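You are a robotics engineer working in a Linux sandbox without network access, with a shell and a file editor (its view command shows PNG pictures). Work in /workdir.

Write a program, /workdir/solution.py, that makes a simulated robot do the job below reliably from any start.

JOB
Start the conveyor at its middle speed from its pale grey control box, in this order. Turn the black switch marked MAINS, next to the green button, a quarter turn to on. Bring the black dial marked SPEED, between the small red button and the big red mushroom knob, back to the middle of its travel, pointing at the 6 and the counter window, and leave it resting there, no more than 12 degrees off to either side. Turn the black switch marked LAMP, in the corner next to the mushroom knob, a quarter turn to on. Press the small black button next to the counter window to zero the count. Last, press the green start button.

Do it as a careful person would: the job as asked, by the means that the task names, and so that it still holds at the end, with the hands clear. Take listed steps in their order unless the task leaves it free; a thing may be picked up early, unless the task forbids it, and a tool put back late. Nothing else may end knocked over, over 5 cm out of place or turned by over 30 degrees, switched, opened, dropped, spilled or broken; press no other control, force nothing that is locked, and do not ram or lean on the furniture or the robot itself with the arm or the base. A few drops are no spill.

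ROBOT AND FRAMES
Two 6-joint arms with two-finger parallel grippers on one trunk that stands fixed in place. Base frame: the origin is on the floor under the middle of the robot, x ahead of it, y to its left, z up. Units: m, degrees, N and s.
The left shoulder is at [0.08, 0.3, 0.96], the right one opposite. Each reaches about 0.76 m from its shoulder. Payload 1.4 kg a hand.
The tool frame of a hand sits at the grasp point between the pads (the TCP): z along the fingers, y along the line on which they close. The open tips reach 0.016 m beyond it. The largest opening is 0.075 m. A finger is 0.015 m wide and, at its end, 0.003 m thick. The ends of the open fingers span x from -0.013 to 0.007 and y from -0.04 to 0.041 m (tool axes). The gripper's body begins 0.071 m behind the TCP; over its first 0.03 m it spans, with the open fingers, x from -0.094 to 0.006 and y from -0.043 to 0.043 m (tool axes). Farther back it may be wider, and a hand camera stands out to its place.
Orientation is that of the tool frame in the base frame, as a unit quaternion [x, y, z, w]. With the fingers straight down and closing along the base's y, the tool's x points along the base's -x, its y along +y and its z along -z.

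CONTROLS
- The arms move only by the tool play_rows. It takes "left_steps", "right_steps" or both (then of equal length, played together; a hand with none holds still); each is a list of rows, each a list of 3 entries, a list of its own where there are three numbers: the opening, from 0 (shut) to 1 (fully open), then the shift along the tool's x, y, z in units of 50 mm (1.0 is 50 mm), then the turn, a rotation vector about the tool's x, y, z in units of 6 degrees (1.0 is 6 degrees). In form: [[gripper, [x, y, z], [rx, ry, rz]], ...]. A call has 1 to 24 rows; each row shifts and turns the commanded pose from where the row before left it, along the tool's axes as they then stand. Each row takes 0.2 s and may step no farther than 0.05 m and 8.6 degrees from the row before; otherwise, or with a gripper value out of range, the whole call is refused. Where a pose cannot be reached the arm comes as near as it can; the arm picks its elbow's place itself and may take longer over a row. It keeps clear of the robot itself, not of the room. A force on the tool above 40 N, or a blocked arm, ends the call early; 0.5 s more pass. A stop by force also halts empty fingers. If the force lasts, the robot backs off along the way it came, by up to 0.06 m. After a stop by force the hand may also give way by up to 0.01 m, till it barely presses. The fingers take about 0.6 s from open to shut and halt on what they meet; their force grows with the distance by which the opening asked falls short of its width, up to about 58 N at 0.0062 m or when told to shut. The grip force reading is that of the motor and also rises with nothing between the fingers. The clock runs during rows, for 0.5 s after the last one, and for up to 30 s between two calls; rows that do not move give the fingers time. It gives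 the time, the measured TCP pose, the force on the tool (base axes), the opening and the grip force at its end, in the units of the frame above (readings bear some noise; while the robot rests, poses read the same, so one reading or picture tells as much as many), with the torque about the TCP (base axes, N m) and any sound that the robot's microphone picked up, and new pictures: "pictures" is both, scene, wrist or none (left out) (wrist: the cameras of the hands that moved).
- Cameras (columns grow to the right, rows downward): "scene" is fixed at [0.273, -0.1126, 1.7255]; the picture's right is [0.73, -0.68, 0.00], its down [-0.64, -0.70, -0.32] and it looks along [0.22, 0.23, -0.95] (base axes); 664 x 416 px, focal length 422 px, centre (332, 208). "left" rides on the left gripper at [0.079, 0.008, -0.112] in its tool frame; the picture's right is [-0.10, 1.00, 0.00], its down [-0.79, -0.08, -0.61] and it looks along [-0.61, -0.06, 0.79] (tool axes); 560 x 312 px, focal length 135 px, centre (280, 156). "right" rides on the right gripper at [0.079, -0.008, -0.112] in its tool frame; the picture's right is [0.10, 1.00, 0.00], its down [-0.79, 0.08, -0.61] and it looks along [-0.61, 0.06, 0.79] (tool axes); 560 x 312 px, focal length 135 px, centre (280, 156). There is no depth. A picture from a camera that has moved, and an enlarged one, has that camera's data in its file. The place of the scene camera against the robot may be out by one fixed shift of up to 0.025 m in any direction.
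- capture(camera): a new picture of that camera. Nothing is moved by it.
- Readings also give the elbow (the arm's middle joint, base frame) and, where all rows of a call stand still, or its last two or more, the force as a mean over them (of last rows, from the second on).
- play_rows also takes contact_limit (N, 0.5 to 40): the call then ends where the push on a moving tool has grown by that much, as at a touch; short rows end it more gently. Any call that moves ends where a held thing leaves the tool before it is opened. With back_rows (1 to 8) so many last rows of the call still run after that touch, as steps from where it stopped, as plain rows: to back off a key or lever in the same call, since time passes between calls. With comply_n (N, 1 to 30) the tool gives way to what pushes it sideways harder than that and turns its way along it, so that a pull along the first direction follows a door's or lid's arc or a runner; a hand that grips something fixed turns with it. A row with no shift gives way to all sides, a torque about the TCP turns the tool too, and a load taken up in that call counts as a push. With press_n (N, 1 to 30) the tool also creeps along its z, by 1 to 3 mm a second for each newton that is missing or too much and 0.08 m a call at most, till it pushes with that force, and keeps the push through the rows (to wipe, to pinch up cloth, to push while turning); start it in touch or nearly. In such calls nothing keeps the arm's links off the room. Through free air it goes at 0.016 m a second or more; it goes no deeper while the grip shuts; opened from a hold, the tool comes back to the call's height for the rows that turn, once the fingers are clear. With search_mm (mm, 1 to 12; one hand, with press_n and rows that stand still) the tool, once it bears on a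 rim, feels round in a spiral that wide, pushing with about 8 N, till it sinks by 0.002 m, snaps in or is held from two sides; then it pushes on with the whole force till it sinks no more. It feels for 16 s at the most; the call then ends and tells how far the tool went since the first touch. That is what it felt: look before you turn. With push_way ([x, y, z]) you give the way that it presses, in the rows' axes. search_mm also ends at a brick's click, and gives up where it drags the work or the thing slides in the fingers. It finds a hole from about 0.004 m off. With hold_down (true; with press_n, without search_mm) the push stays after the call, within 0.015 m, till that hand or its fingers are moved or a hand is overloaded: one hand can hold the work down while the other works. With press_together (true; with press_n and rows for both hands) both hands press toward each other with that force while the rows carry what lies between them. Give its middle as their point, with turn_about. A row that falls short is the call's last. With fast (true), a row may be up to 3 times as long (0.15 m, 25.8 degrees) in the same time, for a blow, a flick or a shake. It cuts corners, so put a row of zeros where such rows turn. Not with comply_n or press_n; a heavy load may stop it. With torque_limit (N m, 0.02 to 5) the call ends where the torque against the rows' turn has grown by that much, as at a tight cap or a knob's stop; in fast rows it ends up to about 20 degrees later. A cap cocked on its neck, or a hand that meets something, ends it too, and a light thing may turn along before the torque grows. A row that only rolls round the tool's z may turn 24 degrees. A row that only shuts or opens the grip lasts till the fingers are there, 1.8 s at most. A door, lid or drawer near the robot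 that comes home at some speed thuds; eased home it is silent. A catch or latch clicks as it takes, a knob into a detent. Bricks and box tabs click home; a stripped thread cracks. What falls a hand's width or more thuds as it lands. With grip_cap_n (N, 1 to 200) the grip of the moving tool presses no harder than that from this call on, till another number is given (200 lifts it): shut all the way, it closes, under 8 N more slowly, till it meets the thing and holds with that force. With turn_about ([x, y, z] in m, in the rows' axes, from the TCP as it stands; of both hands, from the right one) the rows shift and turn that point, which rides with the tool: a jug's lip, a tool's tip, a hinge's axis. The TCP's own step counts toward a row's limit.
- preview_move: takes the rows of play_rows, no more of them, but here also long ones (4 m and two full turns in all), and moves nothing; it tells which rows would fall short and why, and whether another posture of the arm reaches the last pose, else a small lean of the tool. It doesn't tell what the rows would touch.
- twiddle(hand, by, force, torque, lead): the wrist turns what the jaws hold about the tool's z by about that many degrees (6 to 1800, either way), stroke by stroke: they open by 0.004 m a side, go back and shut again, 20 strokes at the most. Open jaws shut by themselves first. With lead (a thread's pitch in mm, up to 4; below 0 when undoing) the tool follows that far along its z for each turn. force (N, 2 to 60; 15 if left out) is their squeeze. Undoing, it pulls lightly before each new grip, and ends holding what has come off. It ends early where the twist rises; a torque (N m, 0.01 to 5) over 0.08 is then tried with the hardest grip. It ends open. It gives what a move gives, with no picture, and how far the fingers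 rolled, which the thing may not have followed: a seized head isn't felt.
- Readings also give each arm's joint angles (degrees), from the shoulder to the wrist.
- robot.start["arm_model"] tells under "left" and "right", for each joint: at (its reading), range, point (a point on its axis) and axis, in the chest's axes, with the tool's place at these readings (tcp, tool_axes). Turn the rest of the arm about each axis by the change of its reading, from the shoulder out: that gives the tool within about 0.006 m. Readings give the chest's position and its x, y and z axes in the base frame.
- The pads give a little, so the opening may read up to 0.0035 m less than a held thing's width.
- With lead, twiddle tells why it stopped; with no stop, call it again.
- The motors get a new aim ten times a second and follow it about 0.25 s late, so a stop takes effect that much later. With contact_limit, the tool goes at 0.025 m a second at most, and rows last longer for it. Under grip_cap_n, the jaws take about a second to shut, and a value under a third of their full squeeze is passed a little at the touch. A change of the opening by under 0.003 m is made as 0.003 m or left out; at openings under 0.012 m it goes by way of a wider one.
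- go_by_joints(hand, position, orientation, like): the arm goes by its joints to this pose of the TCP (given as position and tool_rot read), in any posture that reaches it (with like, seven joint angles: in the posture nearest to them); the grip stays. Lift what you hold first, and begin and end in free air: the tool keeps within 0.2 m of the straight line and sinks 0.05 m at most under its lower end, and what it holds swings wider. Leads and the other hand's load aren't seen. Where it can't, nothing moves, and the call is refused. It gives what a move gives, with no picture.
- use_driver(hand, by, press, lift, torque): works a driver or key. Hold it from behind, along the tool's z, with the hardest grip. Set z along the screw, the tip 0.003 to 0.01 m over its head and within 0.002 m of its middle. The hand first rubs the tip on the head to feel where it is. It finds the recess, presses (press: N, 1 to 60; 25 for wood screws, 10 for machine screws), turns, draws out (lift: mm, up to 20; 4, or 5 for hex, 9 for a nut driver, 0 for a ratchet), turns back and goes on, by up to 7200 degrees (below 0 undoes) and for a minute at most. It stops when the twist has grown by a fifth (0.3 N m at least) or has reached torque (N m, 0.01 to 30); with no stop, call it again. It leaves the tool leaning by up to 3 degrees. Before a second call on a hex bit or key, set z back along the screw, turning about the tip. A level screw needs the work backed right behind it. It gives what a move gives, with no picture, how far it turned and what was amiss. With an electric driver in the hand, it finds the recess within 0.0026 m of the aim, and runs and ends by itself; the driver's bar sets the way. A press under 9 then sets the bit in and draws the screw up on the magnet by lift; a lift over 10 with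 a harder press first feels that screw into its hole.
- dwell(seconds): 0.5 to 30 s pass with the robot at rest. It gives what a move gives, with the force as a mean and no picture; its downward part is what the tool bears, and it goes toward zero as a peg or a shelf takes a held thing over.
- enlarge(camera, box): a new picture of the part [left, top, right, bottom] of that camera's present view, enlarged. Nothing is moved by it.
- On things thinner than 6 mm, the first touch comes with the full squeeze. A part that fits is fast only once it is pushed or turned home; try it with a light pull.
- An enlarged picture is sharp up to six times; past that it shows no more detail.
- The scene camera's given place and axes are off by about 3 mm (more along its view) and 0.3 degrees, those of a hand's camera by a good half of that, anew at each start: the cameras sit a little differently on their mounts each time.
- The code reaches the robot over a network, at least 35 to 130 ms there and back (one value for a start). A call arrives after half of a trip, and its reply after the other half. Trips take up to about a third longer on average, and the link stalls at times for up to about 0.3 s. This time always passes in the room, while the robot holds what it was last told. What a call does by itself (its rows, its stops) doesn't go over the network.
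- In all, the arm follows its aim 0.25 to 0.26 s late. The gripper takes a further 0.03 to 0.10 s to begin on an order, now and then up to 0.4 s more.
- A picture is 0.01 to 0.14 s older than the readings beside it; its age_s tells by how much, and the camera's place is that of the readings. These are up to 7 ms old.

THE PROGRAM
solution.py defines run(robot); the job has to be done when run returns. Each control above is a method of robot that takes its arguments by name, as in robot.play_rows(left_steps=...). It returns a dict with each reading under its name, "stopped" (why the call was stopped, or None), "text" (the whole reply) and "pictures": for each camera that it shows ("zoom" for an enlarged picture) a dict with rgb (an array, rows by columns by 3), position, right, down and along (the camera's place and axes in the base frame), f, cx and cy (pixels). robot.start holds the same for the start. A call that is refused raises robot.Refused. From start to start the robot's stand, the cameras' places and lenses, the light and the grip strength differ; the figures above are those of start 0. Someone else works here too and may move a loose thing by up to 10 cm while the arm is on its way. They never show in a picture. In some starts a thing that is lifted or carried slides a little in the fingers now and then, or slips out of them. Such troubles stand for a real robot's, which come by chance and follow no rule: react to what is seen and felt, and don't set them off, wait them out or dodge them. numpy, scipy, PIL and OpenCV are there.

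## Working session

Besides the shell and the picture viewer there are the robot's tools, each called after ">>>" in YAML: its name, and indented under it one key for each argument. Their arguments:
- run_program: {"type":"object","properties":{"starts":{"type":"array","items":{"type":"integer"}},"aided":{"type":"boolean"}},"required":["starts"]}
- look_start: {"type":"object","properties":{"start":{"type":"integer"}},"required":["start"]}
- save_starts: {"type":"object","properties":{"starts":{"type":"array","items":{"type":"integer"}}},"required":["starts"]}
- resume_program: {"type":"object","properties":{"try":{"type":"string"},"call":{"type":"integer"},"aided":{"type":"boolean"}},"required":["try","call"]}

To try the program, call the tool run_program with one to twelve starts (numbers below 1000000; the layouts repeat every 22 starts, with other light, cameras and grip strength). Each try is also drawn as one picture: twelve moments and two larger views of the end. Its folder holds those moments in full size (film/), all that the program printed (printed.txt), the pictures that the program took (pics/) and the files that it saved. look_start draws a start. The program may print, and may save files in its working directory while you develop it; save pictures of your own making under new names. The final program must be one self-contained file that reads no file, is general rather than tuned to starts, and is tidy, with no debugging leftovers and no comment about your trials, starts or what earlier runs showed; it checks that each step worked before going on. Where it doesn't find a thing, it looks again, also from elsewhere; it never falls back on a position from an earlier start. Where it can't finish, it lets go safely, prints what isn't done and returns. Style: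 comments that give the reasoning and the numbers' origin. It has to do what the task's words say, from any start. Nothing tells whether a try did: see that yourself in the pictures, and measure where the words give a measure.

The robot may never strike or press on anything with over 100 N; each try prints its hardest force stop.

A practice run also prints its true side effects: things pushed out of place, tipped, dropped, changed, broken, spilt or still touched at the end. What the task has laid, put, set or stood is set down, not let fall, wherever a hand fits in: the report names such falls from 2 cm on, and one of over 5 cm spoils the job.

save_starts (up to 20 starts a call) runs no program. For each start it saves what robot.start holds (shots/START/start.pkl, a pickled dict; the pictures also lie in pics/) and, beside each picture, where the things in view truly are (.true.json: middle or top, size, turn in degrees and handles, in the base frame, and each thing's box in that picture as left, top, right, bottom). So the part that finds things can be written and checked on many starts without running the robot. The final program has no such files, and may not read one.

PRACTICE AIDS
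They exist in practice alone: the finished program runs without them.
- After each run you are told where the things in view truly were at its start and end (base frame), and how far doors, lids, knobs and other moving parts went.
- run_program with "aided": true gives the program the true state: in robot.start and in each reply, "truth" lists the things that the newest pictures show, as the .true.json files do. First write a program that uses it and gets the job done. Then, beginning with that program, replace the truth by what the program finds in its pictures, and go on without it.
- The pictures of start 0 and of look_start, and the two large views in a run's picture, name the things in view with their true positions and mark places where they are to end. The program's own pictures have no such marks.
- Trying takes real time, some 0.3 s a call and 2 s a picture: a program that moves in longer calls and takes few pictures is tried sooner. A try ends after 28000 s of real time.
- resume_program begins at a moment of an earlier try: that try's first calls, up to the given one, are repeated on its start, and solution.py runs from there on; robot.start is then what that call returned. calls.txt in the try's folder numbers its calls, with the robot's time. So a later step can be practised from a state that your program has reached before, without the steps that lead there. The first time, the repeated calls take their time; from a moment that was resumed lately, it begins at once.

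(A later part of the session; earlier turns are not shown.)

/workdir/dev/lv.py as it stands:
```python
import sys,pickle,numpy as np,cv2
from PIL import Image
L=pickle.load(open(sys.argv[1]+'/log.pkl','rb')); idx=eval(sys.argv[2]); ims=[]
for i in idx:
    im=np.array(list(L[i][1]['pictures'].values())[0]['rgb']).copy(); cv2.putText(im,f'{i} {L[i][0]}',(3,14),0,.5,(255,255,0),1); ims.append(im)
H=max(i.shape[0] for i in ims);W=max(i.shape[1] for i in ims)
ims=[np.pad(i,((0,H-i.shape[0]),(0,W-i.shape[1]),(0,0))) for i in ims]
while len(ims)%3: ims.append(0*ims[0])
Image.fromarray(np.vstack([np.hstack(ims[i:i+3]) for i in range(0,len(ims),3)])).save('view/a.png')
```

>>> run_program:
  starts: [4,6,7,22,23,25,26,28,29,31]

```text
start 4: the program ran to its end; ended at 129 s after 110 calls; force stops 0; side effects: none; picture: runs/012_start4/film.png
truly, at the start (base frame, m): mains switch middle [0.562, -0.027, 0.805], turned to 0.0 degrees (shut 0.0, open 90.0); speed dial middle [0.562, 0.135, 0.805], turned to 90.0 degrees (shut -110.0, open 110.0); lamp switch middle [0.496, 0.215, 0.805], turned to 0.0 degrees (shut 0.0, open 90.0); zero button middle [0.499, 0.171, 0.8], slid to -0.0 (shut 0.0, open 0.004); start button middle [0.562, 0.033, 0.8], slid to -0.0 (shut 0.0, open 0.004); emergency stop knob middle [0.564, 0.201, 0.819], slid to 0.0 (shut 0.0, open 0.008); baseless vacuum jug middle [0.578, -0.428, 0.841], turned 150.0 degrees; based vacuum jug middle [0.621, -0.204, 0.841], turned 165.0 degrees; jug base middle [0.645, -0.21, 0.96], turned 165.0 degrees; jug lid middle [0.597, -0.439, 0.729], turned to 0.0 degrees (shut 0.0, open 70.0); stop button middle [0.562, 0.081, 0.8], slid to -0.0 (shut 0.0, open 0.004); jug lid middle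 [0.642, -0.209, 0.729], turned to 0.0 degrees (shut 0.0, open 70.0)
truly, at the end (base frame, m): mains switch middle [0.562, -0.027, 0.805], turned to 90.0 degrees (shut 0.0, open 90.0); speed dial middle [0.562, 0.135, 0.805], turned to -0.1 degrees (shut -110.0, open 110.0); lamp switch middle [0.496, 0.215, 0.805], turned to 90.0 degrees (shut 0.0, open 90.0); zero button middle [0.499, 0.171, 0.8], slid to -0.0 (shut 0.0, open 0.004); start button middle [0.562, 0.033, 0.8], slid to -0.0 (shut 0.0, open 0.004); emergency stop knob middle [0.564, 0.201, 0.819], slid to 0.0 (shut 0.0, open 0.008); baseless vacuum jug middle [0.578, -0.428, 0.841], turned 150.0 degrees; based vacuum jug middle [0.621, -0.204, 0.841], turned 165.0 degrees; jug base middle [0.645, -0.21, 0.96], turned 165.0 degrees; stop button middle [0.562, 0.081, 0.8], slid to -0.0 (shut 0.0, open 0.004); jug lid middle [0.597, -0.439, 0.729], turned to 0.0 degrees (shut 0.0, open 70.0); jug lid middle [0.642, -0.209, 0.729], turned to 0.0 degrees (shut 0.0, open 70.0)
truly, parts that move: mains switch turns from 0 (shut) to 90 (open) degrees: 0 at the start, 0 to 90 on the way, 90 at the end; speed dial turns from -110 (shut) to 110 (open) degrees: 90 at the start, -0.2 to 91.5 on the way, -0.1 at the end; lamp switch turns from 0 (shut) to 90 (open) degrees: 0 at the start, 0 to 90 on the way, 90 at the end; zero button slides from 0 (shut) to 4 (open) mm: -0 at the start, -0 to 4 on the way, -0 at the end; start button slides from 0 (shut) to 4 (open) mm: -0 at the start, -0 to 4 on the way, -0 at the end; emergency stop knob slides from 0 (shut) to 8 (open) mm: 0 at the start, 0 to 0 on the way, 0 at the end; jug lid turns from 0 (shut) to 70 (open) degrees: 0 at the start, 0 to 0 on the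 way, 0 at the end; stop button slides from 0 (shut) to 4 (open) mm: -0 at the start, -0 to -0 on the way, -0 at the end
MAINS switch: reads 90 degrees
SPEED dial: reads 0 degrees
LAMP switch: reads 91 degrees
ZERO button: pressed
START button: pressed
cpu 6.1 calls 110

start 6: the program ran to its end; ended at 106 s after 95 calls; force stops 0; side effects: none; picture: runs/012_start6/film.png
truly, at the start (base frame, m): mains switch middle [0.612, 0.023, 0.805], turned to 0.0 degrees (shut 0.0, open 90.0); speed dial middle [0.612, 0.185, 0.805], turned to 90.0 degrees (shut -110.0, open 110.0); lamp switch middle [0.546, 0.265, 0.805], turned to 0.0 degrees (shut 0.0, open 90.0); zero button middle [0.549, 0.221, 0.8], slid to -0.0 (shut 0.0, open 0.004); start button middle [0.612, 0.083, 0.8], slid to -0.0 (shut 0.0, open 0.004); emergency stop knob middle [0.613, 0.251, 0.819], slid to 0.0 (shut 0.0, open 0.008); baseless vacuum jug middle [0.628, -0.378, 0.841], turned 150.0 degrees; stop button middle [0.612, 0.131, 0.8], slid to -0.0 (shut 0.0, open 0.004); jug lid middle [0.647, -0.389, 0.729], turned to 0.0 degrees (shut 0.0, open 70.0); based vacuum jug middle [0.671, -0.154, 0.841], turned 165.0 degrees; jug base middle [0.695, -0.16, 0.96], turned 165.0 degrees; jug lid middle [0.692, -0.159, 0.729], turned to 0.0 degrees (shut 0.0, open 70.0)
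truly, at the end (base frame, m): mains switch middle [0.612, 0.023, 0.805], turned to 90.0 degrees (shut 0.0, open 90.0); speed dial middle [0.612, 0.185, 0.805], turned to 0.8 degrees (shut -110.0, open 110.0); lamp switch middle [0.546, 0.265, 0.805], turned to 90.0 degrees (shut 0.0, open 90.0); zero button middle [0.549, 0.221, 0.8], slid to -0.0 (shut 0.0, open 0.004); start button middle [0.612, 0.083, 0.8], slid to -0.0 (shut 0.0, open 0.004); emergency stop knob middle [0.613, 0.251, 0.819], slid to 0.0 (shut 0.0, open 0.008); baseless vacuum jug middle [0.628, -0.378, 0.841], turned 150.0 degrees; stop button middle [0.612, 0.131, 0.8], slid to -0.0 (shut 0.0, open 0.004); jug lid middle [0.647, -0.389, 0.729], turned to 0.0 degrees (shut 0.0, open 70.0); based vacuum jug middle [0.671, -0.154, 0.841], turned 165.0 degrees; jug base middle [0.695, -0.16, 0.96], turned 165.0 degrees; jug lid middle [0.692, -0.159, 0.729], turned to 0.0 degrees (shut 0.0, open 70.0)
truly, parts that move: mains switch turns from 0 (shut) to 90 (open) degrees: 0 at the start, 0 to 90 on the way, 90 at the end; speed dial turns from -110 (shut) to 110 (open) degrees: 90 at the start, 0.7 to 90.4 on the way, 0.8 at the end; lamp switch turns from 0 (shut) to 90 (open) degrees: 0 at the start, 0 to 90 on the way, 90 at the end; zero button slides from 0 (shut) to 4 (open) mm: -0 at the start, -0 to 4 on the way, -0 at the end; start button slides from 0 (shut) to 4 (open) mm: -0 at the start, -0 to 4 on the way, -0 at the end; emergency stop knob slides from 0 (shut) to 8 (open) mm: 0 at the start, 0 to 0 on the way, 0 at the end; stop button slides from 0 (shut) to 4 (open) mm: -0 at the start, -0 to -0 on the way, -0 at the end; jug lid turns from 0 (shut) to 70 (open) degrees: 0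 at the start, 0 to 0 on the way, 0 at the end
MAINS switch: reads 93 degrees
SPEED dial: reads 0 degrees
LAMP switch: reads 90 degrees
ZERO button: pressed
START button: pressed
cpu 5.5 calls 95

start 7: the program ran to its end; ended at 132 s after 112 calls; force stops 0; side effects: none; picture: runs/012_start7/film.png
truly, at the start (base frame, m): mains switch middle [0.562, -0.027, 0.805], turned to 0.0 degrees (shut 0.0, open 90.0); speed dial middle [0.562, 0.135, 0.805], turned to 90.0 degrees (shut -110.0, open 110.0); lamp switch middle [0.496, 0.215, 0.805], turned to 0.0 degrees (shut 0.0, open 90.0); zero button middle [0.499, 0.171, 0.8], slid to -0.0 (shut 0.0, open 0.004); start button middle [0.562, 0.033, 0.8], slid to -0.0 (shut 0.0, open 0.004); emergency stop knob middle [0.564, 0.201, 0.819], slid to 0.0 (shut 0.0, open 0.008); baseless vacuum jug middle [0.578, -0.428, 0.841], turned 150.0 degrees; based vacuum jug middle [0.621, -0.204, 0.841], turned 165.0 degrees; jug base middle [0.645, -0.21, 0.96], turned 165.0 degrees; stop button middle [0.562, 0.081, 0.8], slid to -0.0 (shut 0.0, open 0.004); jug lid middle [0.597, -0.439, 0.729], turned to 0.0 degrees (shut 0.0, open 70.0); jug lid middle [0.642, -0.209, 0.729], turned to 0.0 degrees (shut 0.0, open 70.0)
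truly, at the end (base frame, m): mains switch middle [0.562, -0.027, 0.805], turned to 90.0 degrees (shut 0.0, open 90.0); speed dial middle [0.562, 0.135, 0.805], turned to 0.5 degrees (shut -110.0, open 110.0); lamp switch middle [0.496, 0.215, 0.805], turned to 89.8 degrees (shut 0.0, open 90.0); zero button middle [0.499, 0.171, 0.8], slid to -0.0 (shut 0.0, open 0.004); start button middle [0.562, 0.033, 0.8], slid to -0.0 (shut 0.0, open 0.004); emergency stop knob middle [0.564, 0.201, 0.819], slid to 0.0 (shut 0.0, open 0.008); baseless vacuum jug middle [0.578, -0.428, 0.841], turned 150.0 degrees; based vacuum jug middle [0.621, -0.204, 0.841], turned 165.0 degrees; jug base middle [0.645, -0.21, 0.96], turned 165.0 degrees; jug lid middle [0.597, -0.439, 0.729], turned to 0.0 degrees (shut 0.0, open 70.0); stop button middle [0.562, 0.081, 0.8], slid to -0.0 (shut 0.0, open 0.004); jug lid middle [0.642, -0.209, 0.729], turned to 0.0 degrees (shut 0.0, open 70.0)
truly, parts that move: mains switch turns from 0 (shut) to 90 (open) degrees: 0 at the start, 0 to 90 on the way, 90 at the end; speed dial turns from -110 (shut) to 110 (open) degrees: 90 at the start, -0.3 to 90.8 on the way, 0.5 at the end; lamp switch turns from 0 (shut) to 90 (open) degrees: 0 at the start, 0 to 90 on the way, 89.8 at the end; zero button slides from 0 (shut) to 4 (open) mm: -0 at the start, -0 to 4 on the way, -0 at the end; start button slides from 0 (shut) to 4 (open) mm: -0 at the start, -0 to 2.6 on the way, -0 at the end; emergency stop knob slides from 0 (shut) to 8 (open) mm: 0 at the start, 0 to 0 on the way, 0 at the end; stop button slides from 0 (shut) to 4 (open) mm: -0 at the start, -0 to -0 on the way, -0 at the end; jug lid turns from 0 (shut) to 70 (open) degrees: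 0 at the start, 0 to 0 on the way, 0 at the end
MAINS switch: reads 91 degrees
SPEED dial: reads 0 degrees
LAMP switch: reads 89 degrees
ZERO button: pressed
START button: pressed
cpu 6.3 calls 112

start 22: the program ran to its end; ended at 108 s after 95 calls; force stops 0; side effects: none; picture: runs/012_start22/film.png
truly, at the start (base frame, m): mains switch middle [0.612, 0.023, 0.805], turned to 0.0 degrees (shut 0.0, open 90.0); speed dial middle [0.612, 0.185, 0.805], turned to 90.0 degrees (shut -110.0, open 110.0); lamp switch middle [0.546, 0.265, 0.805], turned to 0.0 degrees (shut 0.0, open 90.0); zero button middle [0.549, 0.221, 0.8], slid to -0.0 (shut 0.0, open 0.004); start button middle [0.612, 0.083, 0.8], slid to -0.0 (shut 0.0, open 0.004); emergency stop knob middle [0.613, 0.251, 0.819], slid to 0.0 (shut 0.0, open 0.008); baseless vacuum jug middle [0.628, -0.378, 0.841], turned 150.0 degrees; stop button middle [0.612, 0.131, 0.8], slid to -0.0 (shut 0.0, open 0.004); jug lid middle [0.647, -0.389, 0.729], turned to 0.0 degrees (shut 0.0, open 70.0); based vacuum jug middle [0.671, -0.154, 0.841], turned 165.0 degrees; jug base middle [0.695, -0.16, 0.96], turned 165.0 degrees; jug lid middle [0.692, -0.159, 0.729], turned to 0.0 degrees (shut 0.0, open 70.0)
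truly, at the end (base frame, m): mains switch middle [0.612, 0.023, 0.805], turned to 90.0 degrees (shut 0.0, open 90.0); speed dial middle [0.612, 0.185, 0.805], turned to 0.1 degrees (shut -110.0, open 110.0); lamp switch middle [0.546, 0.265, 0.805], turned to 89.0 degrees (shut 0.0, open 90.0); zero button middle [0.549, 0.221, 0.8], slid to -0.0 (shut 0.0, open 0.004); start button middle [0.612, 0.083, 0.8], slid to -0.0 (shut 0.0, open 0.004); emergency stop knob middle [0.613, 0.251, 0.819], slid to 0.0 (shut 0.0, open 0.008); baseless vacuum jug middle [0.628, -0.378, 0.841], turned 150.0 degrees; stop button middle [0.612, 0.131, 0.8], slid to -0.0 (shut 0.0, open 0.004); jug lid middle [0.647, -0.389, 0.729], turned to 0.0 degrees (shut 0.0, open 70.0); based vacuum jug middle [0.671, -0.154, 0.841], turned 165.0 degrees; jug base middle [0.695, -0.16, 0.96], turned 165.0 degrees; jug lid middle [0.692, -0.159, 0.729], turned to 0.0 degrees (shut 0.0, open 70.0)
truly, parts that move: mains switch turns from 0 (shut) to 90 (open) degrees: 0 at the start, 0 to 90 on the way, 90 at the end; speed dial turns from -110 (shut) to 110 (open) degrees: 90 at the start, 0.1 to 90.7 on the way, 0.1 at the end; lamp switch turns from 0 (shut) to 90 (open) degrees: 0 at the start, 0 to 90 on the way, 89 at the end; zero button slides from 0 (shut) to 4 (open) mm: -0 at the start, -0 to 4 on the way, -0 at the end; start button slides from 0 (shut) to 4 (open) mm: -0 at the start, -0 to 4 on the way, -0 at the end; emergency stop knob slides from 0 (shut) to 8 (open) mm: 0 at the start, 0 to 0 on the way, 0 at the end; stop button slides from 0 (shut) to 4 (open) mm: -0 at the start, -0 to -0 on the way, -0 at the end; jug lid turns from 0 (shut) to 70 (open) degrees: 0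 at the start, 0 to 0 on the way, 0 at the end
MAINS switch: reads 91 degrees
SPEED dial: reads 0 degrees
LAMP switch: reads 89 degrees
ZERO button: pressed
START button: pressed
cpu 5.8 calls 95

start 23: the program ran to its end; ended at 119 s after 98 calls; force stops 0; side effects: none; picture: runs/012_start23/film.png
truly, at the start (base frame, m): mains switch middle [0.562, -0.027, 0.805], turned to 0.0 degrees (shut 0.0, open 90.0); speed dial middle [0.562, 0.135, 0.805], turned to 90.0 degrees (shut -110.0, open 110.0); lamp switch middle [0.496, 0.215, 0.805], turned to 0.0 degrees (shut 0.0, open 90.0); zero button middle [0.499, 0.171, 0.8], slid to -0.0 (shut 0.0, open 0.004); start button middle [0.562, 0.033, 0.8], slid to -0.0 (shut 0.0, open 0.004); emergency stop knob middle [0.564, 0.201, 0.819], slid to 0.0 (shut 0.0, open 0.008); baseless vacuum jug middle [0.578, -0.428, 0.841], turned 150.0 degrees; based vacuum jug middle [0.621, -0.204, 0.841], turned 165.0 degrees; jug base middle [0.645, -0.21, 0.96], turned 165.0 degrees; jug lid middle [0.597, -0.439, 0.729], turned to 0.0 degrees (shut 0.0, open 70.0); stop button middle [0.562, 0.081, 0.8], slid to -0.0 (shut 0.0, open 0.004); jug lid middle [0.642, -0.209, 0.729], turned to 0.0 degrees (shut 0.0, open 70.0)
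truly, at the end (base frame, m): mains switch middle [0.562, -0.027, 0.805], turned to 90.0 degrees (shut 0.0, open 90.0); speed dial middle [0.562, 0.135, 0.805], turned to 1.6 degrees (shut -110.0, open 110.0); lamp switch middle [0.496, 0.215, 0.805], turned to 90.0 degrees (shut 0.0, open 90.0); zero button middle [0.499, 0.171, 0.8], slid to -0.0 (shut 0.0, open 0.004); start button middle [0.562, 0.033, 0.8], slid to -0.0 (shut 0.0, open 0.004); emergency stop knob middle [0.564, 0.201, 0.819], slid to 0.0 (shut 0.0, open 0.008); baseless vacuum jug middle [0.578, -0.428, 0.841], turned 150.0 degrees; based vacuum jug middle [0.621, -0.204, 0.841], turned 165.0 degrees; jug base middle [0.645, -0.21, 0.96], turned 165.0 degrees; jug lid middle [0.597, -0.439, 0.729], turned to 0.0 degrees (shut 0.0, open 70.0); stop button middle [0.562, 0.081, 0.8], slid to -0.0 (shut 0.0, open 0.004); jug lid middle [0.642, -0.209, 0.729], turned to 0.0 degrees (shut 0.0, open 70.0)
truly, parts that move: mains switch turns from 0 (shut) to 90 (open) degrees: 0 at the start, 0 to 90 on the way, 90 at the end; speed dial turns from -110 (shut) to 110 (open) degrees: 90 at the start, 1.6 to 90.6 on the way, 1.6 at the end; lamp switch turns from 0 (shut) to 90 (open) degrees: 0 at the start, 0 to 90 on the way, 90 at the end; zero button slides from 0 (shut) to 4 (open) mm: -0 at the start, -0 to 4 on the way, -0 at the end; start button slides from 0 (shut) to 4 (open) mm: -0 at the start, -0 to 4 on the way, -0 at the end; emergency stop knob slides from 0 (shut) to 8 (open) mm: 0 at the start, 0 to 0 on the way, 0 at the end; jug lid turns from 0 (shut) to 70 (open) degrees: 0 at the start, 0 to 0 on the way, 0 at the end; stop button slides from 0 (shut) to 4 (open) mm: -0 at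 the start, -0 to -0 on the way, -0 at the end
MAINS switch: reads 90 degrees
SPEED dial: reads 1 degrees
LAMP switch: reads 89 degrees
ZERO button: pressed
START button: pressed
cpu 5.5 calls 98

start 25: the program ran to its end; ended at 113 s after 102 calls; force stops 0; side effects: none; picture: runs/012_start25/film.png
truly, at the start (base frame, m): mains switch middle [0.612, 0.023, 0.805], turned to 0.0 degrees (shut 0.0, open 90.0); speed dial middle [0.612, 0.185, 0.805], turned to 90.0 degrees (shut -110.0, open 110.0); lamp switch middle [0.546, 0.265, 0.805], turned to 0.0 degrees (shut 0.0, open 90.0); zero button middle [0.549, 0.221, 0.8], slid to -0.0 (shut 0.0, open 0.004); start button middle [0.612, 0.083, 0.8], slid to -0.0 (shut 0.0, open 0.004); emergency stop knob middle [0.613, 0.251, 0.819], slid to 0.0 (shut 0.0, open 0.008); baseless vacuum jug middle [0.628, -0.378, 0.841], turned 150.0 degrees; stop button middle [0.612, 0.131, 0.8], slid to -0.0 (shut 0.0, open 0.004); jug lid middle [0.647, -0.389, 0.729], turned to 0.0 degrees (shut 0.0, open 70.0); based vacuum jug middle [0.671, -0.154, 0.841], turned 165.0 degrees; jug base middle [0.695, -0.16, 0.96], turned 165.0 degrees; jug lid middle [0.692, -0.159, 0.729], turned to 0.0 degrees (shut 0.0, open 70.0)
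truly, at the end (base frame, m): mains switch middle [0.612, 0.023, 0.805], turned to 90.0 degrees (shut 0.0, open 90.0); speed dial middle [0.612, 0.185, 0.805], turned to -0.8 degrees (shut -110.0, open 110.0); lamp switch middle [0.546, 0.265, 0.805], turned to 90.0 degrees (shut 0.0, open 90.0); zero button middle [0.549, 0.221, 0.8], slid to -0.0 (shut 0.0, open 0.004); start button middle [0.612, 0.083, 0.8], slid to -0.0 (shut 0.0, open 0.004); emergency stop knob middle [0.613, 0.251, 0.819], slid to 0.0 (shut 0.0, open 0.008); baseless vacuum jug middle [0.628, -0.378, 0.841], turned 150.0 degrees; stop button middle [0.612, 0.131, 0.8], slid to -0.0 (shut 0.0, open 0.004); jug lid middle [0.647, -0.389, 0.729], turned to 0.0 degrees (shut 0.0, open 70.0); based vacuum jug middle [0.671, -0.154, 0.841], turned 165.0 degrees; jug base middle [0.695, -0.16, 0.96], turned 165.0 degrees; jug lid middle [0.692, -0.159, 0.729], turned to 0.0 degrees (shut 0.0, open 70.0)
truly, parts that move: mains switch turns from 0 (shut) to 90 (open) degrees: 0 at the start, 0 to 90 on the way, 90 at the end; speed dial turns from -110 (shut) to 110 (open) degrees: 90 at the start, -0.8 to 90.1 on the way, -0.8 at the end; lamp switch turns from 0 (shut) to 90 (open) degrees: 0 at the start, 0 to 90 on the way, 90 at the end; zero button slides from 0 (shut) to 4 (open) mm: -0 at the start, -0 to 4 on the way, -0 at the end; start button slides from 0 (shut) to 4 (open) mm: -0 at the start, -0 to 4 on the way, -0 at the end; emergency stop knob slides from 0 (shut) to 8 (open) mm: 0 at the start, 0 to 0 on the way, 0 at the end; stop button slides from 0 (shut) to 4 (open) mm: -0 at the start, -0 to -0 on the way, -0 at the end; jug lid turns from 0 (shut) to 70 (open) degrees: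 0 at the start, 0 to 0 on the way, 0 at the end
MAINS switch: reads 89 degrees
SPEED dial: reads -2 degrees
LAMP switch: reads 89 degrees
ZERO button: pressed
START button: pressed
cpu 5.8 calls 102

start 26: the program ran to its end; ended at 112 s after 98 calls; force stops 0; side effects: none; picture: runs/012_start26/film.png
truly, at the start (base frame, m): mains switch middle [0.562, -0.027, 0.805], turned to 0.0 degrees (shut 0.0, open 90.0); speed dial middle [0.562, 0.135, 0.805], turned to 90.0 degrees (shut -110.0, open 110.0); lamp switch middle [0.496, 0.215, 0.805], turned to 0.0 degrees (shut 0.0, open 90.0); zero button middle [0.499, 0.171, 0.8], slid to -0.0 (shut 0.0, open 0.004); start button middle [0.562, 0.033, 0.8], slid to -0.0 (shut 0.0, open 0.004); emergency stop knob middle [0.564, 0.201, 0.819], slid to 0.0 (shut 0.0, open 0.008); baseless vacuum jug middle [0.578, -0.428, 0.841], turned 150.0 degrees; based vacuum jug middle [0.621, -0.204, 0.841], turned 165.0 degrees; jug base middle [0.645, -0.21, 0.96], turned 165.0 degrees; jug lid middle [0.597, -0.439, 0.729], turned to 0.0 degrees (shut 0.0, open 70.0); stop button middle [0.562, 0.081, 0.8], slid to -0.0 (shut 0.0, open 0.004); jug lid middle [0.642, -0.209, 0.729], turned to 0.0 degrees (shut 0.0, open 70.0)
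truly, at the end (base frame, m): mains switch middle [0.562, -0.027, 0.805], turned to 90.0 degrees (shut 0.0, open 90.0); speed dial middle [0.562, 0.135, 0.805], turned to 0.0 degrees (shut -110.0, open 110.0); lamp switch middle [0.496, 0.215, 0.805], turned to 90.0 degrees (shut 0.0, open 90.0); zero button middle [0.499, 0.171, 0.8], slid to -0.0 (shut 0.0, open 0.004); start button middle [0.562, 0.033, 0.8], slid to -0.0 (shut 0.0, open 0.004); emergency stop knob middle [0.564, 0.201, 0.819], slid to 0.0 (shut 0.0, open 0.008); baseless vacuum jug middle [0.578, -0.428, 0.841], turned 150.0 degrees; based vacuum jug middle [0.621, -0.204, 0.841], turned 165.0 degrees; jug base middle [0.645, -0.21, 0.96], turned 165.0 degrees; stop button middle [0.562, 0.081, 0.8], slid to -0.0 (shut 0.0, open 0.004); jug lid middle [0.597, -0.439, 0.729], turned to 0.0 degrees (shut 0.0, open 70.0); jug lid middle [0.642, -0.209, 0.729], turned to 0.0 degrees (shut 0.0, open 70.0)
truly, parts that move: mains switch turns from 0 (shut) to 90 (open) degrees: 0 at the start, 0 to 90 on the way, 90 at the end; speed dial turns from -110 (shut) to 110 (open) degrees: 90 at the start, 0 to 90 on the way, 0 at the end; lamp switch turns from 0 (shut) to 90 (open) degrees: 0 at the start, 0 to 90 on the way, 90 at the end; zero button slides from 0 (shut) to 4 (open) mm: -0 at the start, -0 to 4 on the way, -0 at the end; start button slides from 0 (shut) to 4 (open) mm: -0 at the start, -0 to 4 on the way, -0 at the end; emergency stop knob slides from 0 (shut) to 8 (open) mm: 0 at the start, 0 to 0 on the way, 0 at the end; jug lid turns from 0 (shut) to 70 (open) degrees: 0 at the start, 0 to 0 on the way, 0 at the end; stop button slides from 0 (shut) to 4 (open) mm: -0 at the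 start, -0 to -0 on the way, -0 at the end
MAINS switch: reads 91 degrees
SPEED dial: reads 0 degrees
LAMP switch: reads 90 degrees
ZERO button: pressed
START button: pressed
cpu 5.4 calls 98

start 28: the program ran to its end; ended at 107 s after 97 calls; force stops 0; side effects: none; picture: runs/012_start28/film.png
truly, at the start (base frame, m): mains switch middle [0.612, 0.023, 0.805], turned to 0.0 degrees (shut 0.0, open 90.0); speed dial middle [0.612, 0.185, 0.805], turned to 90.0 degrees (shut -110.0, open 110.0); lamp switch middle [0.546, 0.265, 0.805], turned to 0.0 degrees (shut 0.0, open 90.0); zero button middle [0.549, 0.221, 0.8], slid to -0.0 (shut 0.0, open 0.004); start button middle [0.612, 0.083, 0.8], slid to -0.0 (shut 0.0, open 0.004); emergency stop knob middle [0.613, 0.251, 0.819], slid to 0.0 (shut 0.0, open 0.008); baseless vacuum jug middle [0.628, -0.378, 0.841], turned 150.0 degrees; stop button middle [0.612, 0.131, 0.8], slid to -0.0 (shut 0.0, open 0.004); jug lid middle [0.647, -0.389, 0.729], turned to 0.0 degrees (shut 0.0, open 70.0); based vacuum jug middle [0.671, -0.154, 0.841], turned 165.0 degrees; jug base middle [0.695, -0.16, 0.96], turned 165.0 degrees; jug lid middle [0.692, -0.159, 0.729], turned to 0.0 degrees (shut 0.0, open 70.0)
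truly, at the end (base frame, m): mains switch middle [0.612, 0.023, 0.805], turned to 90.0 degrees (shut 0.0, open 90.0); speed dial middle [0.612, 0.185, 0.805], turned to 0.6 degrees (shut -110.0, open 110.0); lamp switch middle [0.546, 0.265, 0.805], turned to 90.0 degrees (shut 0.0, open 90.0); zero button middle [0.549, 0.221, 0.8], slid to -0.0 (shut 0.0, open 0.004); start button middle [0.612, 0.083, 0.8], slid to -0.0 (shut 0.0, open 0.004); emergency stop knob middle [0.613, 0.251, 0.819], slid to 0.0 (shut 0.0, open 0.008); baseless vacuum jug middle [0.628, -0.378, 0.841], turned 150.0 degrees; stop button middle [0.612, 0.131, 0.8], slid to -0.0 (shut 0.0, open 0.004); jug lid middle [0.647, -0.389, 0.729], turned to 0.0 degrees (shut 0.0, open 70.0); based vacuum jug middle [0.671, -0.154, 0.841], turned 165.0 degrees; jug base middle [0.695, -0.16, 0.96], turned 165.0 degrees; jug lid middle [0.692, -0.159, 0.729], turned to 0.0 degrees (shut 0.0, open 70.0)
truly, parts that move: mains switch turns from 0 (shut) to 90 (open) degrees: 0 at the start, 0 to 90 on the way, 90 at the end; speed dial turns from -110 (shut) to 110 (open) degrees: 90 at the start, 0.6 to 90.6 on the way, 0.6 at the end; lamp switch turns from 0 (shut) to 90 (open) degrees: 0 at the start, 0 to 90 on the way, 90 at the end; zero button slides from 0 (shut) to 4 (open) mm: -0 at the start, -0 to 4 on the way, -0 at the end; start button slides from 0 (shut) to 4 (open) mm: -0 at the start, -0 to 4 on the way, -0 at the end; emergency stop knob slides from 0 (shut) to 8 (open) mm: 0 at the start, 0 to 0 on the way, 0 at the end; stop button slides from 0 (shut) to 4 (open) mm: -0 at the start, -0 to -0 on the way, -0 at the end; jug lid turns from 0 (shut) to 70 (open) degrees: 0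 at the start, 0 to 0 on the way, 0 at the end
MAINS switch: reads 90 degrees
SPEED dial: reads 1 degrees
LAMP switch: reads 90 degrees
ZERO button: pressed
START button: pressed
cpu 5.7 calls 97

start 29: the program ran to its end; ended at 112 s after 103 calls; force stops 0; side effects: none; picture: runs/012_start29/film.png
truly, at the start (base frame, m): mains switch middle [0.562, -0.027, 0.805], turned to 0.0 degrees (shut 0.0, open 90.0); speed dial middle [0.562, 0.135, 0.805], turned to 90.0 degrees (shut -110.0, open 110.0); lamp switch middle [0.496, 0.215, 0.805], turned to 0.0 degrees (shut 0.0, open 90.0); zero button middle [0.499, 0.171, 0.8], slid to -0.0 (shut 0.0, open 0.004); start button middle [0.562, 0.033, 0.8], slid to -0.0 (shut 0.0, open 0.004); emergency stop knob middle [0.564, 0.201, 0.819], slid to 0.0 (shut 0.0, open 0.008); baseless vacuum jug middle [0.578, -0.428, 0.841], turned 150.0 degrees; based vacuum jug middle [0.621, -0.204, 0.841], turned 165.0 degrees; jug base middle [0.645, -0.21, 0.96], turned 165.0 degrees; jug lid middle [0.597, -0.439, 0.729], turned to 0.0 degrees (shut 0.0, open 70.0); stop button middle [0.562, 0.081, 0.8], slid to -0.0 (shut 0.0, open 0.004); jug lid middle [0.642, -0.209, 0.729], turned to 0.0 degrees (shut 0.0, open 70.0)
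truly, at the end (base frame, m): mains switch middle [0.562, -0.027, 0.805], turned to 90.0 degrees (shut 0.0, open 90.0); speed dial middle [0.562, 0.135, 0.805], turned to -0.2 degrees (shut -110.0, open 110.0); lamp switch middle [0.496, 0.215, 0.805], turned to 90.0 degrees (shut 0.0, open 90.0); zero button middle [0.499, 0.171, 0.8], slid to -0.0 (shut 0.0, open 0.004); start button middle [0.562, 0.033, 0.8], slid to -0.0 (shut 0.0, open 0.004); emergency stop knob middle [0.564, 0.201, 0.819], slid to 0.0 (shut 0.0, open 0.008); baseless vacuum jug middle [0.578, -0.428, 0.841], turned 150.0 degrees; based vacuum jug middle [0.621, -0.204, 0.841], turned 165.0 degrees; jug base middle [0.645, -0.21, 0.96], turned 165.0 degrees; stop button middle [0.562, 0.081, 0.8], slid to -0.0 (shut 0.0, open 0.004); jug lid middle [0.597, -0.439, 0.729], turned to 0.0 degrees (shut 0.0, open 70.0); jug lid middle [0.642, -0.209, 0.729], turned to 0.0 degrees (shut 0.0, open 70.0)
truly, parts that move: mains switch turns from 0 (shut) to 90 (open) degrees: 0 at the start, 0 to 90 on the way, 90 at the end; speed dial turns from -110 (shut) to 110 (open) degrees: 90 at the start, -0.2 to 91.7 on the way, -0.2 at the end; lamp switch turns from 0 (shut) to 90 (open) degrees: 0 at the start, 0 to 90 on the way, 90 at the end; zero button slides from 0 (shut) to 4 (open) mm: -0 at the start, -0 to 4 on the way, -0 at the end; start button slides from 0 (shut) to 4 (open) mm: -0 at the start, -0 to 4 on the way, -0 at the end; emergency stop knob slides from 0 (shut) to 8 (open) mm: 0 at the start, 0 to 0 on the way, 0 at the end; jug lid turns from 0 (shut) to 70 (open) degrees: 0 at the start, 0 to 0 on the way, 0 at the end; stop button slides from 0 (shut) to 4 (open) mm: -0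 at the start, -0 to -0 on the way, -0 at the end
MAINS switch: reads 90 degrees
SPEED dial: reads -2 degrees
LAMP switch: reads 90 degrees
ZERO button: pressed
START button: pressed
cpu 5.7 calls 103

start 31: the program ran to its end; ended at 110 s after 97 calls; force stops 0; side effects: none; picture: runs/012_start31/film.png
truly, at the start (base frame, m): mains switch middle [0.612, 0.023, 0.805], turned to 0.0 degrees (shut 0.0, open 90.0); speed dial middle [0.612, 0.185, 0.805], turned to 90.0 degrees (shut -110.0, open 110.0); lamp switch middle [0.546, 0.265, 0.805], turned to 0.0 degrees (shut 0.0, open 90.0); zero button middle [0.549, 0.221, 0.8], slid to -0.0 (shut 0.0, open 0.004); start button middle [0.612, 0.083, 0.8], slid to -0.0 (shut 0.0, open 0.004); emergency stop knob middle [0.613, 0.251, 0.819], slid to 0.0 (shut 0.0, open 0.008); baseless vacuum jug middle [0.628, -0.378, 0.841], turned 150.0 degrees; stop button middle [0.612, 0.131, 0.8], slid to -0.0 (shut 0.0, open 0.004); jug lid middle [0.647, -0.389, 0.729], turned to 0.0 degrees (shut 0.0, open 70.0); based vacuum jug middle [0.671, -0.154, 0.841], turned 165.0 degrees; jug base middle [0.695, -0.16, 0.96], turned 165.0 degrees; jug lid middle [0.692, -0.159, 0.729], turned to 0.0 degrees (shut 0.0, open 70.0)
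truly, at the end (base frame, m): mains switch middle [0.612, 0.023, 0.805], turned to 90.0 degrees (shut 0.0, open 90.0); speed dial middle [0.612, 0.185, 0.805], turned to 1.7 degrees (shut -110.0, open 110.0); lamp switch middle [0.546, 0.265, 0.805], turned to 90.0 degrees (shut 0.0, open 90.0); zero button middle [0.549, 0.221, 0.8], slid to -0.0 (shut 0.0, open 0.004); start button middle [0.612, 0.083, 0.8], slid to -0.0 (shut 0.0, open 0.004); emergency stop knob middle [0.613, 0.251, 0.819], slid to 0.0 (shut 0.0, open 0.008); baseless vacuum jug middle [0.628, -0.378, 0.841], turned 150.0 degrees; stop button middle [0.612, 0.131, 0.8], slid to -0.0 (shut 0.0, open 0.004); jug lid middle [0.647, -0.389, 0.729], turned to 0.0 degrees (shut 0.0, open 70.0); based vacuum jug middle [0.671, -0.154, 0.841], turned 165.0 degrees; jug base middle [0.695, -0.16, 0.96], turned 165.0 degrees; jug lid middle [0.692, -0.159, 0.729], turned to 0.0 degrees (shut 0.0, open 70.0)
truly, parts that move: mains switch turns from 0 (shut) to 90 (open) degrees: 0 at the start, 0 to 90 on the way, 90 at the end; speed dial turns from -110 (shut) to 110 (open) degrees: 90 at the start, 1.5 to 90.8 on the way, 1.7 at the end; lamp switch turns from 0 (shut) to 90 (open) degrees: 0 at the start, 0 to 90 on the way, 90 at the end; zero button slides from 0 (shut) to 4 (open) mm: -0 at the start, -0 to 3.4 on the way, -0 at the end; start button slides from 0 (shut) to 4 (open) mm: -0 at the start, -0 to 4 on the way, -0 at the end; emergency stop knob slides from 0 (shut) to 8 (open) mm: 0 at the start, 0 to 0 on the way, 0 at the end; stop button slides from 0 (shut) to 4 (open) mm: -0 at the start, -0 to -0 on the way, -0 at the end; jug lid turns from 0 (shut) to 70 (open) degrees: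 0 at the start, 0 to 0 on the way, 0 at the end
MAINS switch: reads 90 degrees
SPEED dial: reads 1 degrees
LAMP switch: reads 90 degrees
ZERO button: pressed
START button: pressed
cpu 5.9 calls 97
```

```bash
cd /workdir && cat runs/012_*/log.txt | grep "^margin pointer" | awk '{print $3"/"$4}' | sort -n | tr '\n' ' '; echo; cat runs/012_*/log.txt | grep -E "^margin (lit|unlit)" | awk '{print $2":"$3}' | sort | tr '\n' ' '; echo; grep -c -E "RAISED|locate_box None" runs/012_*/log.txt | tr '\n' ' '; echo; grep -h measure_mount runs/012_*/log.txt | tr '\n' ' '; echo; grep -v -E '^fit_box|^locate|enlarge' runs/012_start7/log.txt | tail -24 | cut -c1-170; echo; grep -v -E '^fit_box|^locate|enlarge' runs/012_start31/log.txt | grep -B10 "push ('ZERO" | cut -c1-170
```

```text
100/-1 103/-1 103/-1 106/-1 107/-1 108/-1 109/-1 111/-1 111/0 116/7 119/5 120/6 121/7 127/6 128/6 129/8 130/6 130/7 132/-1 132/6 134/-1 136/-1 138/8 139/-2 141/6 141/7 142/-1 142/0 143/25 144/0 146/-1 148/1 149/-1 149/-2 153/-1 153/1 153/30 154/-1 154/27 155/-5 157/27 157/30 159/2 160/32 160/32 161/10 162/-5 163/-4 165/31 165/4 167/-5 170/-4 170/28 171/-4 171/-4 172/-5 173/-5 174/-1 180/-3 186/33 
lit:1.0 lit:1.0 lit:1.04 lit:1.07 lit:1.08 lit:1.08 lit:1.1 lit:1.1 lit:1.14 lit:1.14 unlit:0.41 unlit:0.42 unlit:0.43 unlit:0.43 unlit:0.44 unlit:0.45 unlit:0.46 unlit:0.46 unlit:0.47 unlit:0.5 
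runs/012_start22/log.txt:0 runs/012_start23/log.txt:0 runs/012_start25/log.txt:0 runs/012_start26/log.txt:0 runs/012_start28/log.txt:0 runs/012_start29/log.txt:0 runs/012_start31/log.txt:0 runs/012_start4/log.txt:0 runs/012_start6/log.txt:0 runs/012_start7/log.txt:0 
measure_mount (True, [-1.44, -0.31, -0.75]) measure_mount (True, [2.61, -1.9, -4.13]) measure_mount (True, [0.23, -0.35, -0.61]) measure_mount (True, [3.04, -1.69, -2.04]) measure_mount (True, [2.05, -1.66, 0.63]) measure_mount (True, [0.01, 2.0, -0.84]) measure_mount (True, [2.1, 1.56, -1.58]) measure_mount (False, [0.0, 0.0, 0.0]) measure_mount (False, [0.0, 0.0, 0.0]) measure_mount (False, [0.0, 0.0, 0.0]) measure_mount (True, [0.95, -1.72, -2.21]) measure_mount (False, [0.0, 0.0, 0.0]) measure_mount (False, [0.0, 0.0, 0.0]) measure_mount (True, [-1.72, 0.59, 1.08]) 
   #92 t=111.6 rows=1 stop=None F=[1.9, -0.4, 3.8] T=[0.02, 0.12, 0.01] w=0.0 ff=22.2 heard=None q=[16.6, 61.6, 0.0, 48.2, 68.8, 90.0, -0.1]
   #93 t=112.4 rows=1 stop=None F=[2.1, -2.4, 6.2] T=[0.0, 0.05, 0.04] w=0.0 ff=22.6 heard=None q=[16.6, 61.7, 0.0, 48.3, 68.6, 90.0, -0.1]
hand_on_box ([-60.3, 199.3, 5.5], -12.1)
push ('ZERO button', True)
   #95 t=115.0 rows=8 stop=None F=[5.5, -1.7, 0.1] T=[0.01, -0.03, -0.04] w=0.0 ff=22.3 heard=None q=[16.7, 53.0, 0.0, 48.8, 72.1, 90.1, -0.1]
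   #96 t=117.4 rows=8 stop=None F=[-3.2, 2.5, 0.9] T=[-0.03, 0.01, -0.03] w=0.0 ff=22.3 heard=None q=[29.7, 54.2, 0.0, 46.6, 52.1, 90.3, 0.7]
margin unlit 0.42
   #98 t=118.6 rows=2 stop=None F=[0.9, -0.7, 2.5] T=[0.04, 0.03, 0.0] w=0.0 ff=22.4 heard=None q=[29.3, 57.2, 0.0, 46.8, 46.7, 90.3, 1.1]
hand_on_box ([1.9, 52.4, 53.7], -25.4)
   #100 t=120.1 rows=3 stop=None F=[1.5, -1.2, 2.0] T=[-0.01, 0.05, -0.02] w=0.0 ff=22.7 heard=None q=[28.5, 59.8, 0.0, 46.2, 46.6, 90.4, 1.1]
hand_on_box ([4.5, 60.4, 33.1], -24.3)
   #102 t=121.3 rows=2 stop=None F=[-6.1, 3.2, -0.1] T=[0.0, -0.01, 0.07] w=0.0 ff=22.5 heard=None q=[28.5, 61.4, 0.0, 46.4, 45.9, 90.3, 1.0]
hand_on_box ([2.2, 61.4, 16.2], -24.3)
descend ('wanted', [2.1, 59.1], -24.7, 20.0, 'got', [2.2, 61.4, 16.2])
   #104 t=122.4 rows=1 stop=None F=[-10.8, 6.0, -0.5] T=[-0.01, -0.02, -0.01] w=0.0 ff=22.5 heard=None q=[28.5, 62.5, 0.0, 45.3, 46.0, 90.3, 1.0]
   #105 t=123.2 rows=1 stop=None F=[4.6, -2.0, 2.0] T=[0.01, 0.08, -0.02] w=0.0 ff=21.7 heard=click q=[28.7, 62.6, 0.0, 45.8, 45.0, 90.4, 1.1]
   #106 t=124.1 rows=1 stop=None F=[5.8, -3.5, 3.6] T=[0.01, 0.1, 0.01] w=0.0 ff=22.6 heard=None q=[28.6, 62.6, 0.0, 45.6, 45.2, 90.3, 1.1]
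   #107 t=124.9 rows=1 stop=None F=[-10.4, 4.7, 1.9] T=[-0.02, -0.03, 0.0] w=0.0 ff=22.0 heard=None q=[28.6, 62.7, 0.0, 45.6, 45.2, 90.2, 1.1]
hand_on_box ([5.7, 59.9, 10.2], -24.4)
push ('START button', True)
   #109 t=127.6 rows=8 stop=None F=[11.2, -5.0, -0.7] T=[0.06, 0.05, -0.03] w=0.0 ff=22.4 heard=None q=[28.7, 56.0, 0.0, 45.6, 50.9, 90.4, 1.2]
margin lit 1.14
pilot_is_lit True
   #111 t=131.9 rows=17 stop=None F=[-1.9, 0.4, -1.5] T=[0.0, -0.02, -0.06] w=0.0751 ff=0.1 heard=None q=[0.1, 26.5, 0.0, 91.4, 62.6, 90.3, 0.2]

hand_on_box ([-60.0, 197.5, 32.0], -8.8)
   #69 t=85.1 rows=2 stop=None F=[-3.5, 1.6, 0.5] T=[-0.04, 0.01, -0.01] w=0.0 ff=20.0 heard=None q=[9.2, 59.7, 0.0, 47.8, 62.4, 89.8, 0.2]
hand_on_box ([-60.1, 198.7, 20.3], -8.5)
descend ('wanted', [-60.6, 197.6], -8.9, 20.0, 'got', [-60.1, 198.7, 20.3])
   #71 t=86.1 rows=1 stop=None F=[-5.0, 0.6, 1.8] T=[-0.01, 0.02, 0.02] w=0.0 ff=19.8 heard=None q=[9.2, 60.0, 0.0, 47.8, 61.8, 89.8, 0.2]
   #72 t=86.9 rows=1 stop=None F=[6.6, -1.8, 0.6] T=[-0.01, 0.07, -0.02] w=0.0 ff=20.4 heard=None q=[9.2, 60.8, 0.0, 47.7, 61.5, 89.8, 0.3]
   #73 t=87.8 rows=1 stop=None F=[-13.5, 1.0, 1.5] T=[0.04, -0.04, 0.03] w=0.0 ff=19.2 heard=click q=[9.2, 61.0, 0.0, 48.0, 61.2, 89.7, 0.2]
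   #74 t=88.6 rows=1 stop=None F=[0.3, 0.3, 3.3] T=[0.0, 0.0, 0.01] w=0.0 ff=19.2 heard=click q=[9.3, 61.0, 0.0, 48.2, 60.9, 89.8, 0.3]
   #75 t=89.4 rows=1 stop=None F=[-8.8, 1.6, 3.7] T=[-0.04, 0.02, 0.02] w=0.0 ff=20.2 heard=None q=[9.3, 61.6, 0.0, 47.4, 61.5, 89.8, 0.3]
hand_on_box ([-58.8, 198.8, 7.4], -8.5)
push ('ZERO button', True)
```

```bash
cd /workdir && python dev/t6.py runs/012_start4 runs/012_start7 runs/012_start23 runs/012_start26 runs/012_start29; cp view/a.png view/b.png; python dev/lv.py runs/012_start4 "[3,9,15,5,11,17]"
```

```text
runs/012_start4 2 False [0. 0. 0.] view 0.0 [[87.0, 201.0], [500.9, 134.0], [287.9, 151.0]]
runs/012_start4 8 False [0. 0. 0.] view 0.0 [[45.5, 238.0], [500.7, 134.0], [286.7, 152.0]]
runs/012_start4 14 False [0. 0. 0.] view 0.0 [[72.7, 181.0], [496.8, 133.0], [285.4, 152.0]]
runs/012_start7 2 False [0. 0. 0.] view 0.0 [[88.9, 175.0], [500.9, 140.0], [285.6, 170.0]]
runs/012_start7 8 False [0. 0. 0.] view 0.0 [[90.2, 174.0], [498.9, 139.0], [277.2, 177.0]]
runs/012_start7 14 True [-1.7  0.6  1.1] view 1.9 [[88.8, 175.0], [499.6, 140.0], [291.6, 157.0]]
runs/012_start23 2 True [ 2.6 -1.9 -4.1] view -4.7 [[69.0, 170.0], [493.1, 132.0], [278.6, 150.0]]
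runs/012_start26 2 True [ 3.  -1.7 -2. ] view -3.4 [[71.8, 162.0], [494.0, 125.0], [281.7, 143.0]]
runs/012_start29 2 True [ 0.   2.  -0.8] view -0.8 [[91.2, 174.0], [508.4, 138.0], [296.8, 157.0]]
```

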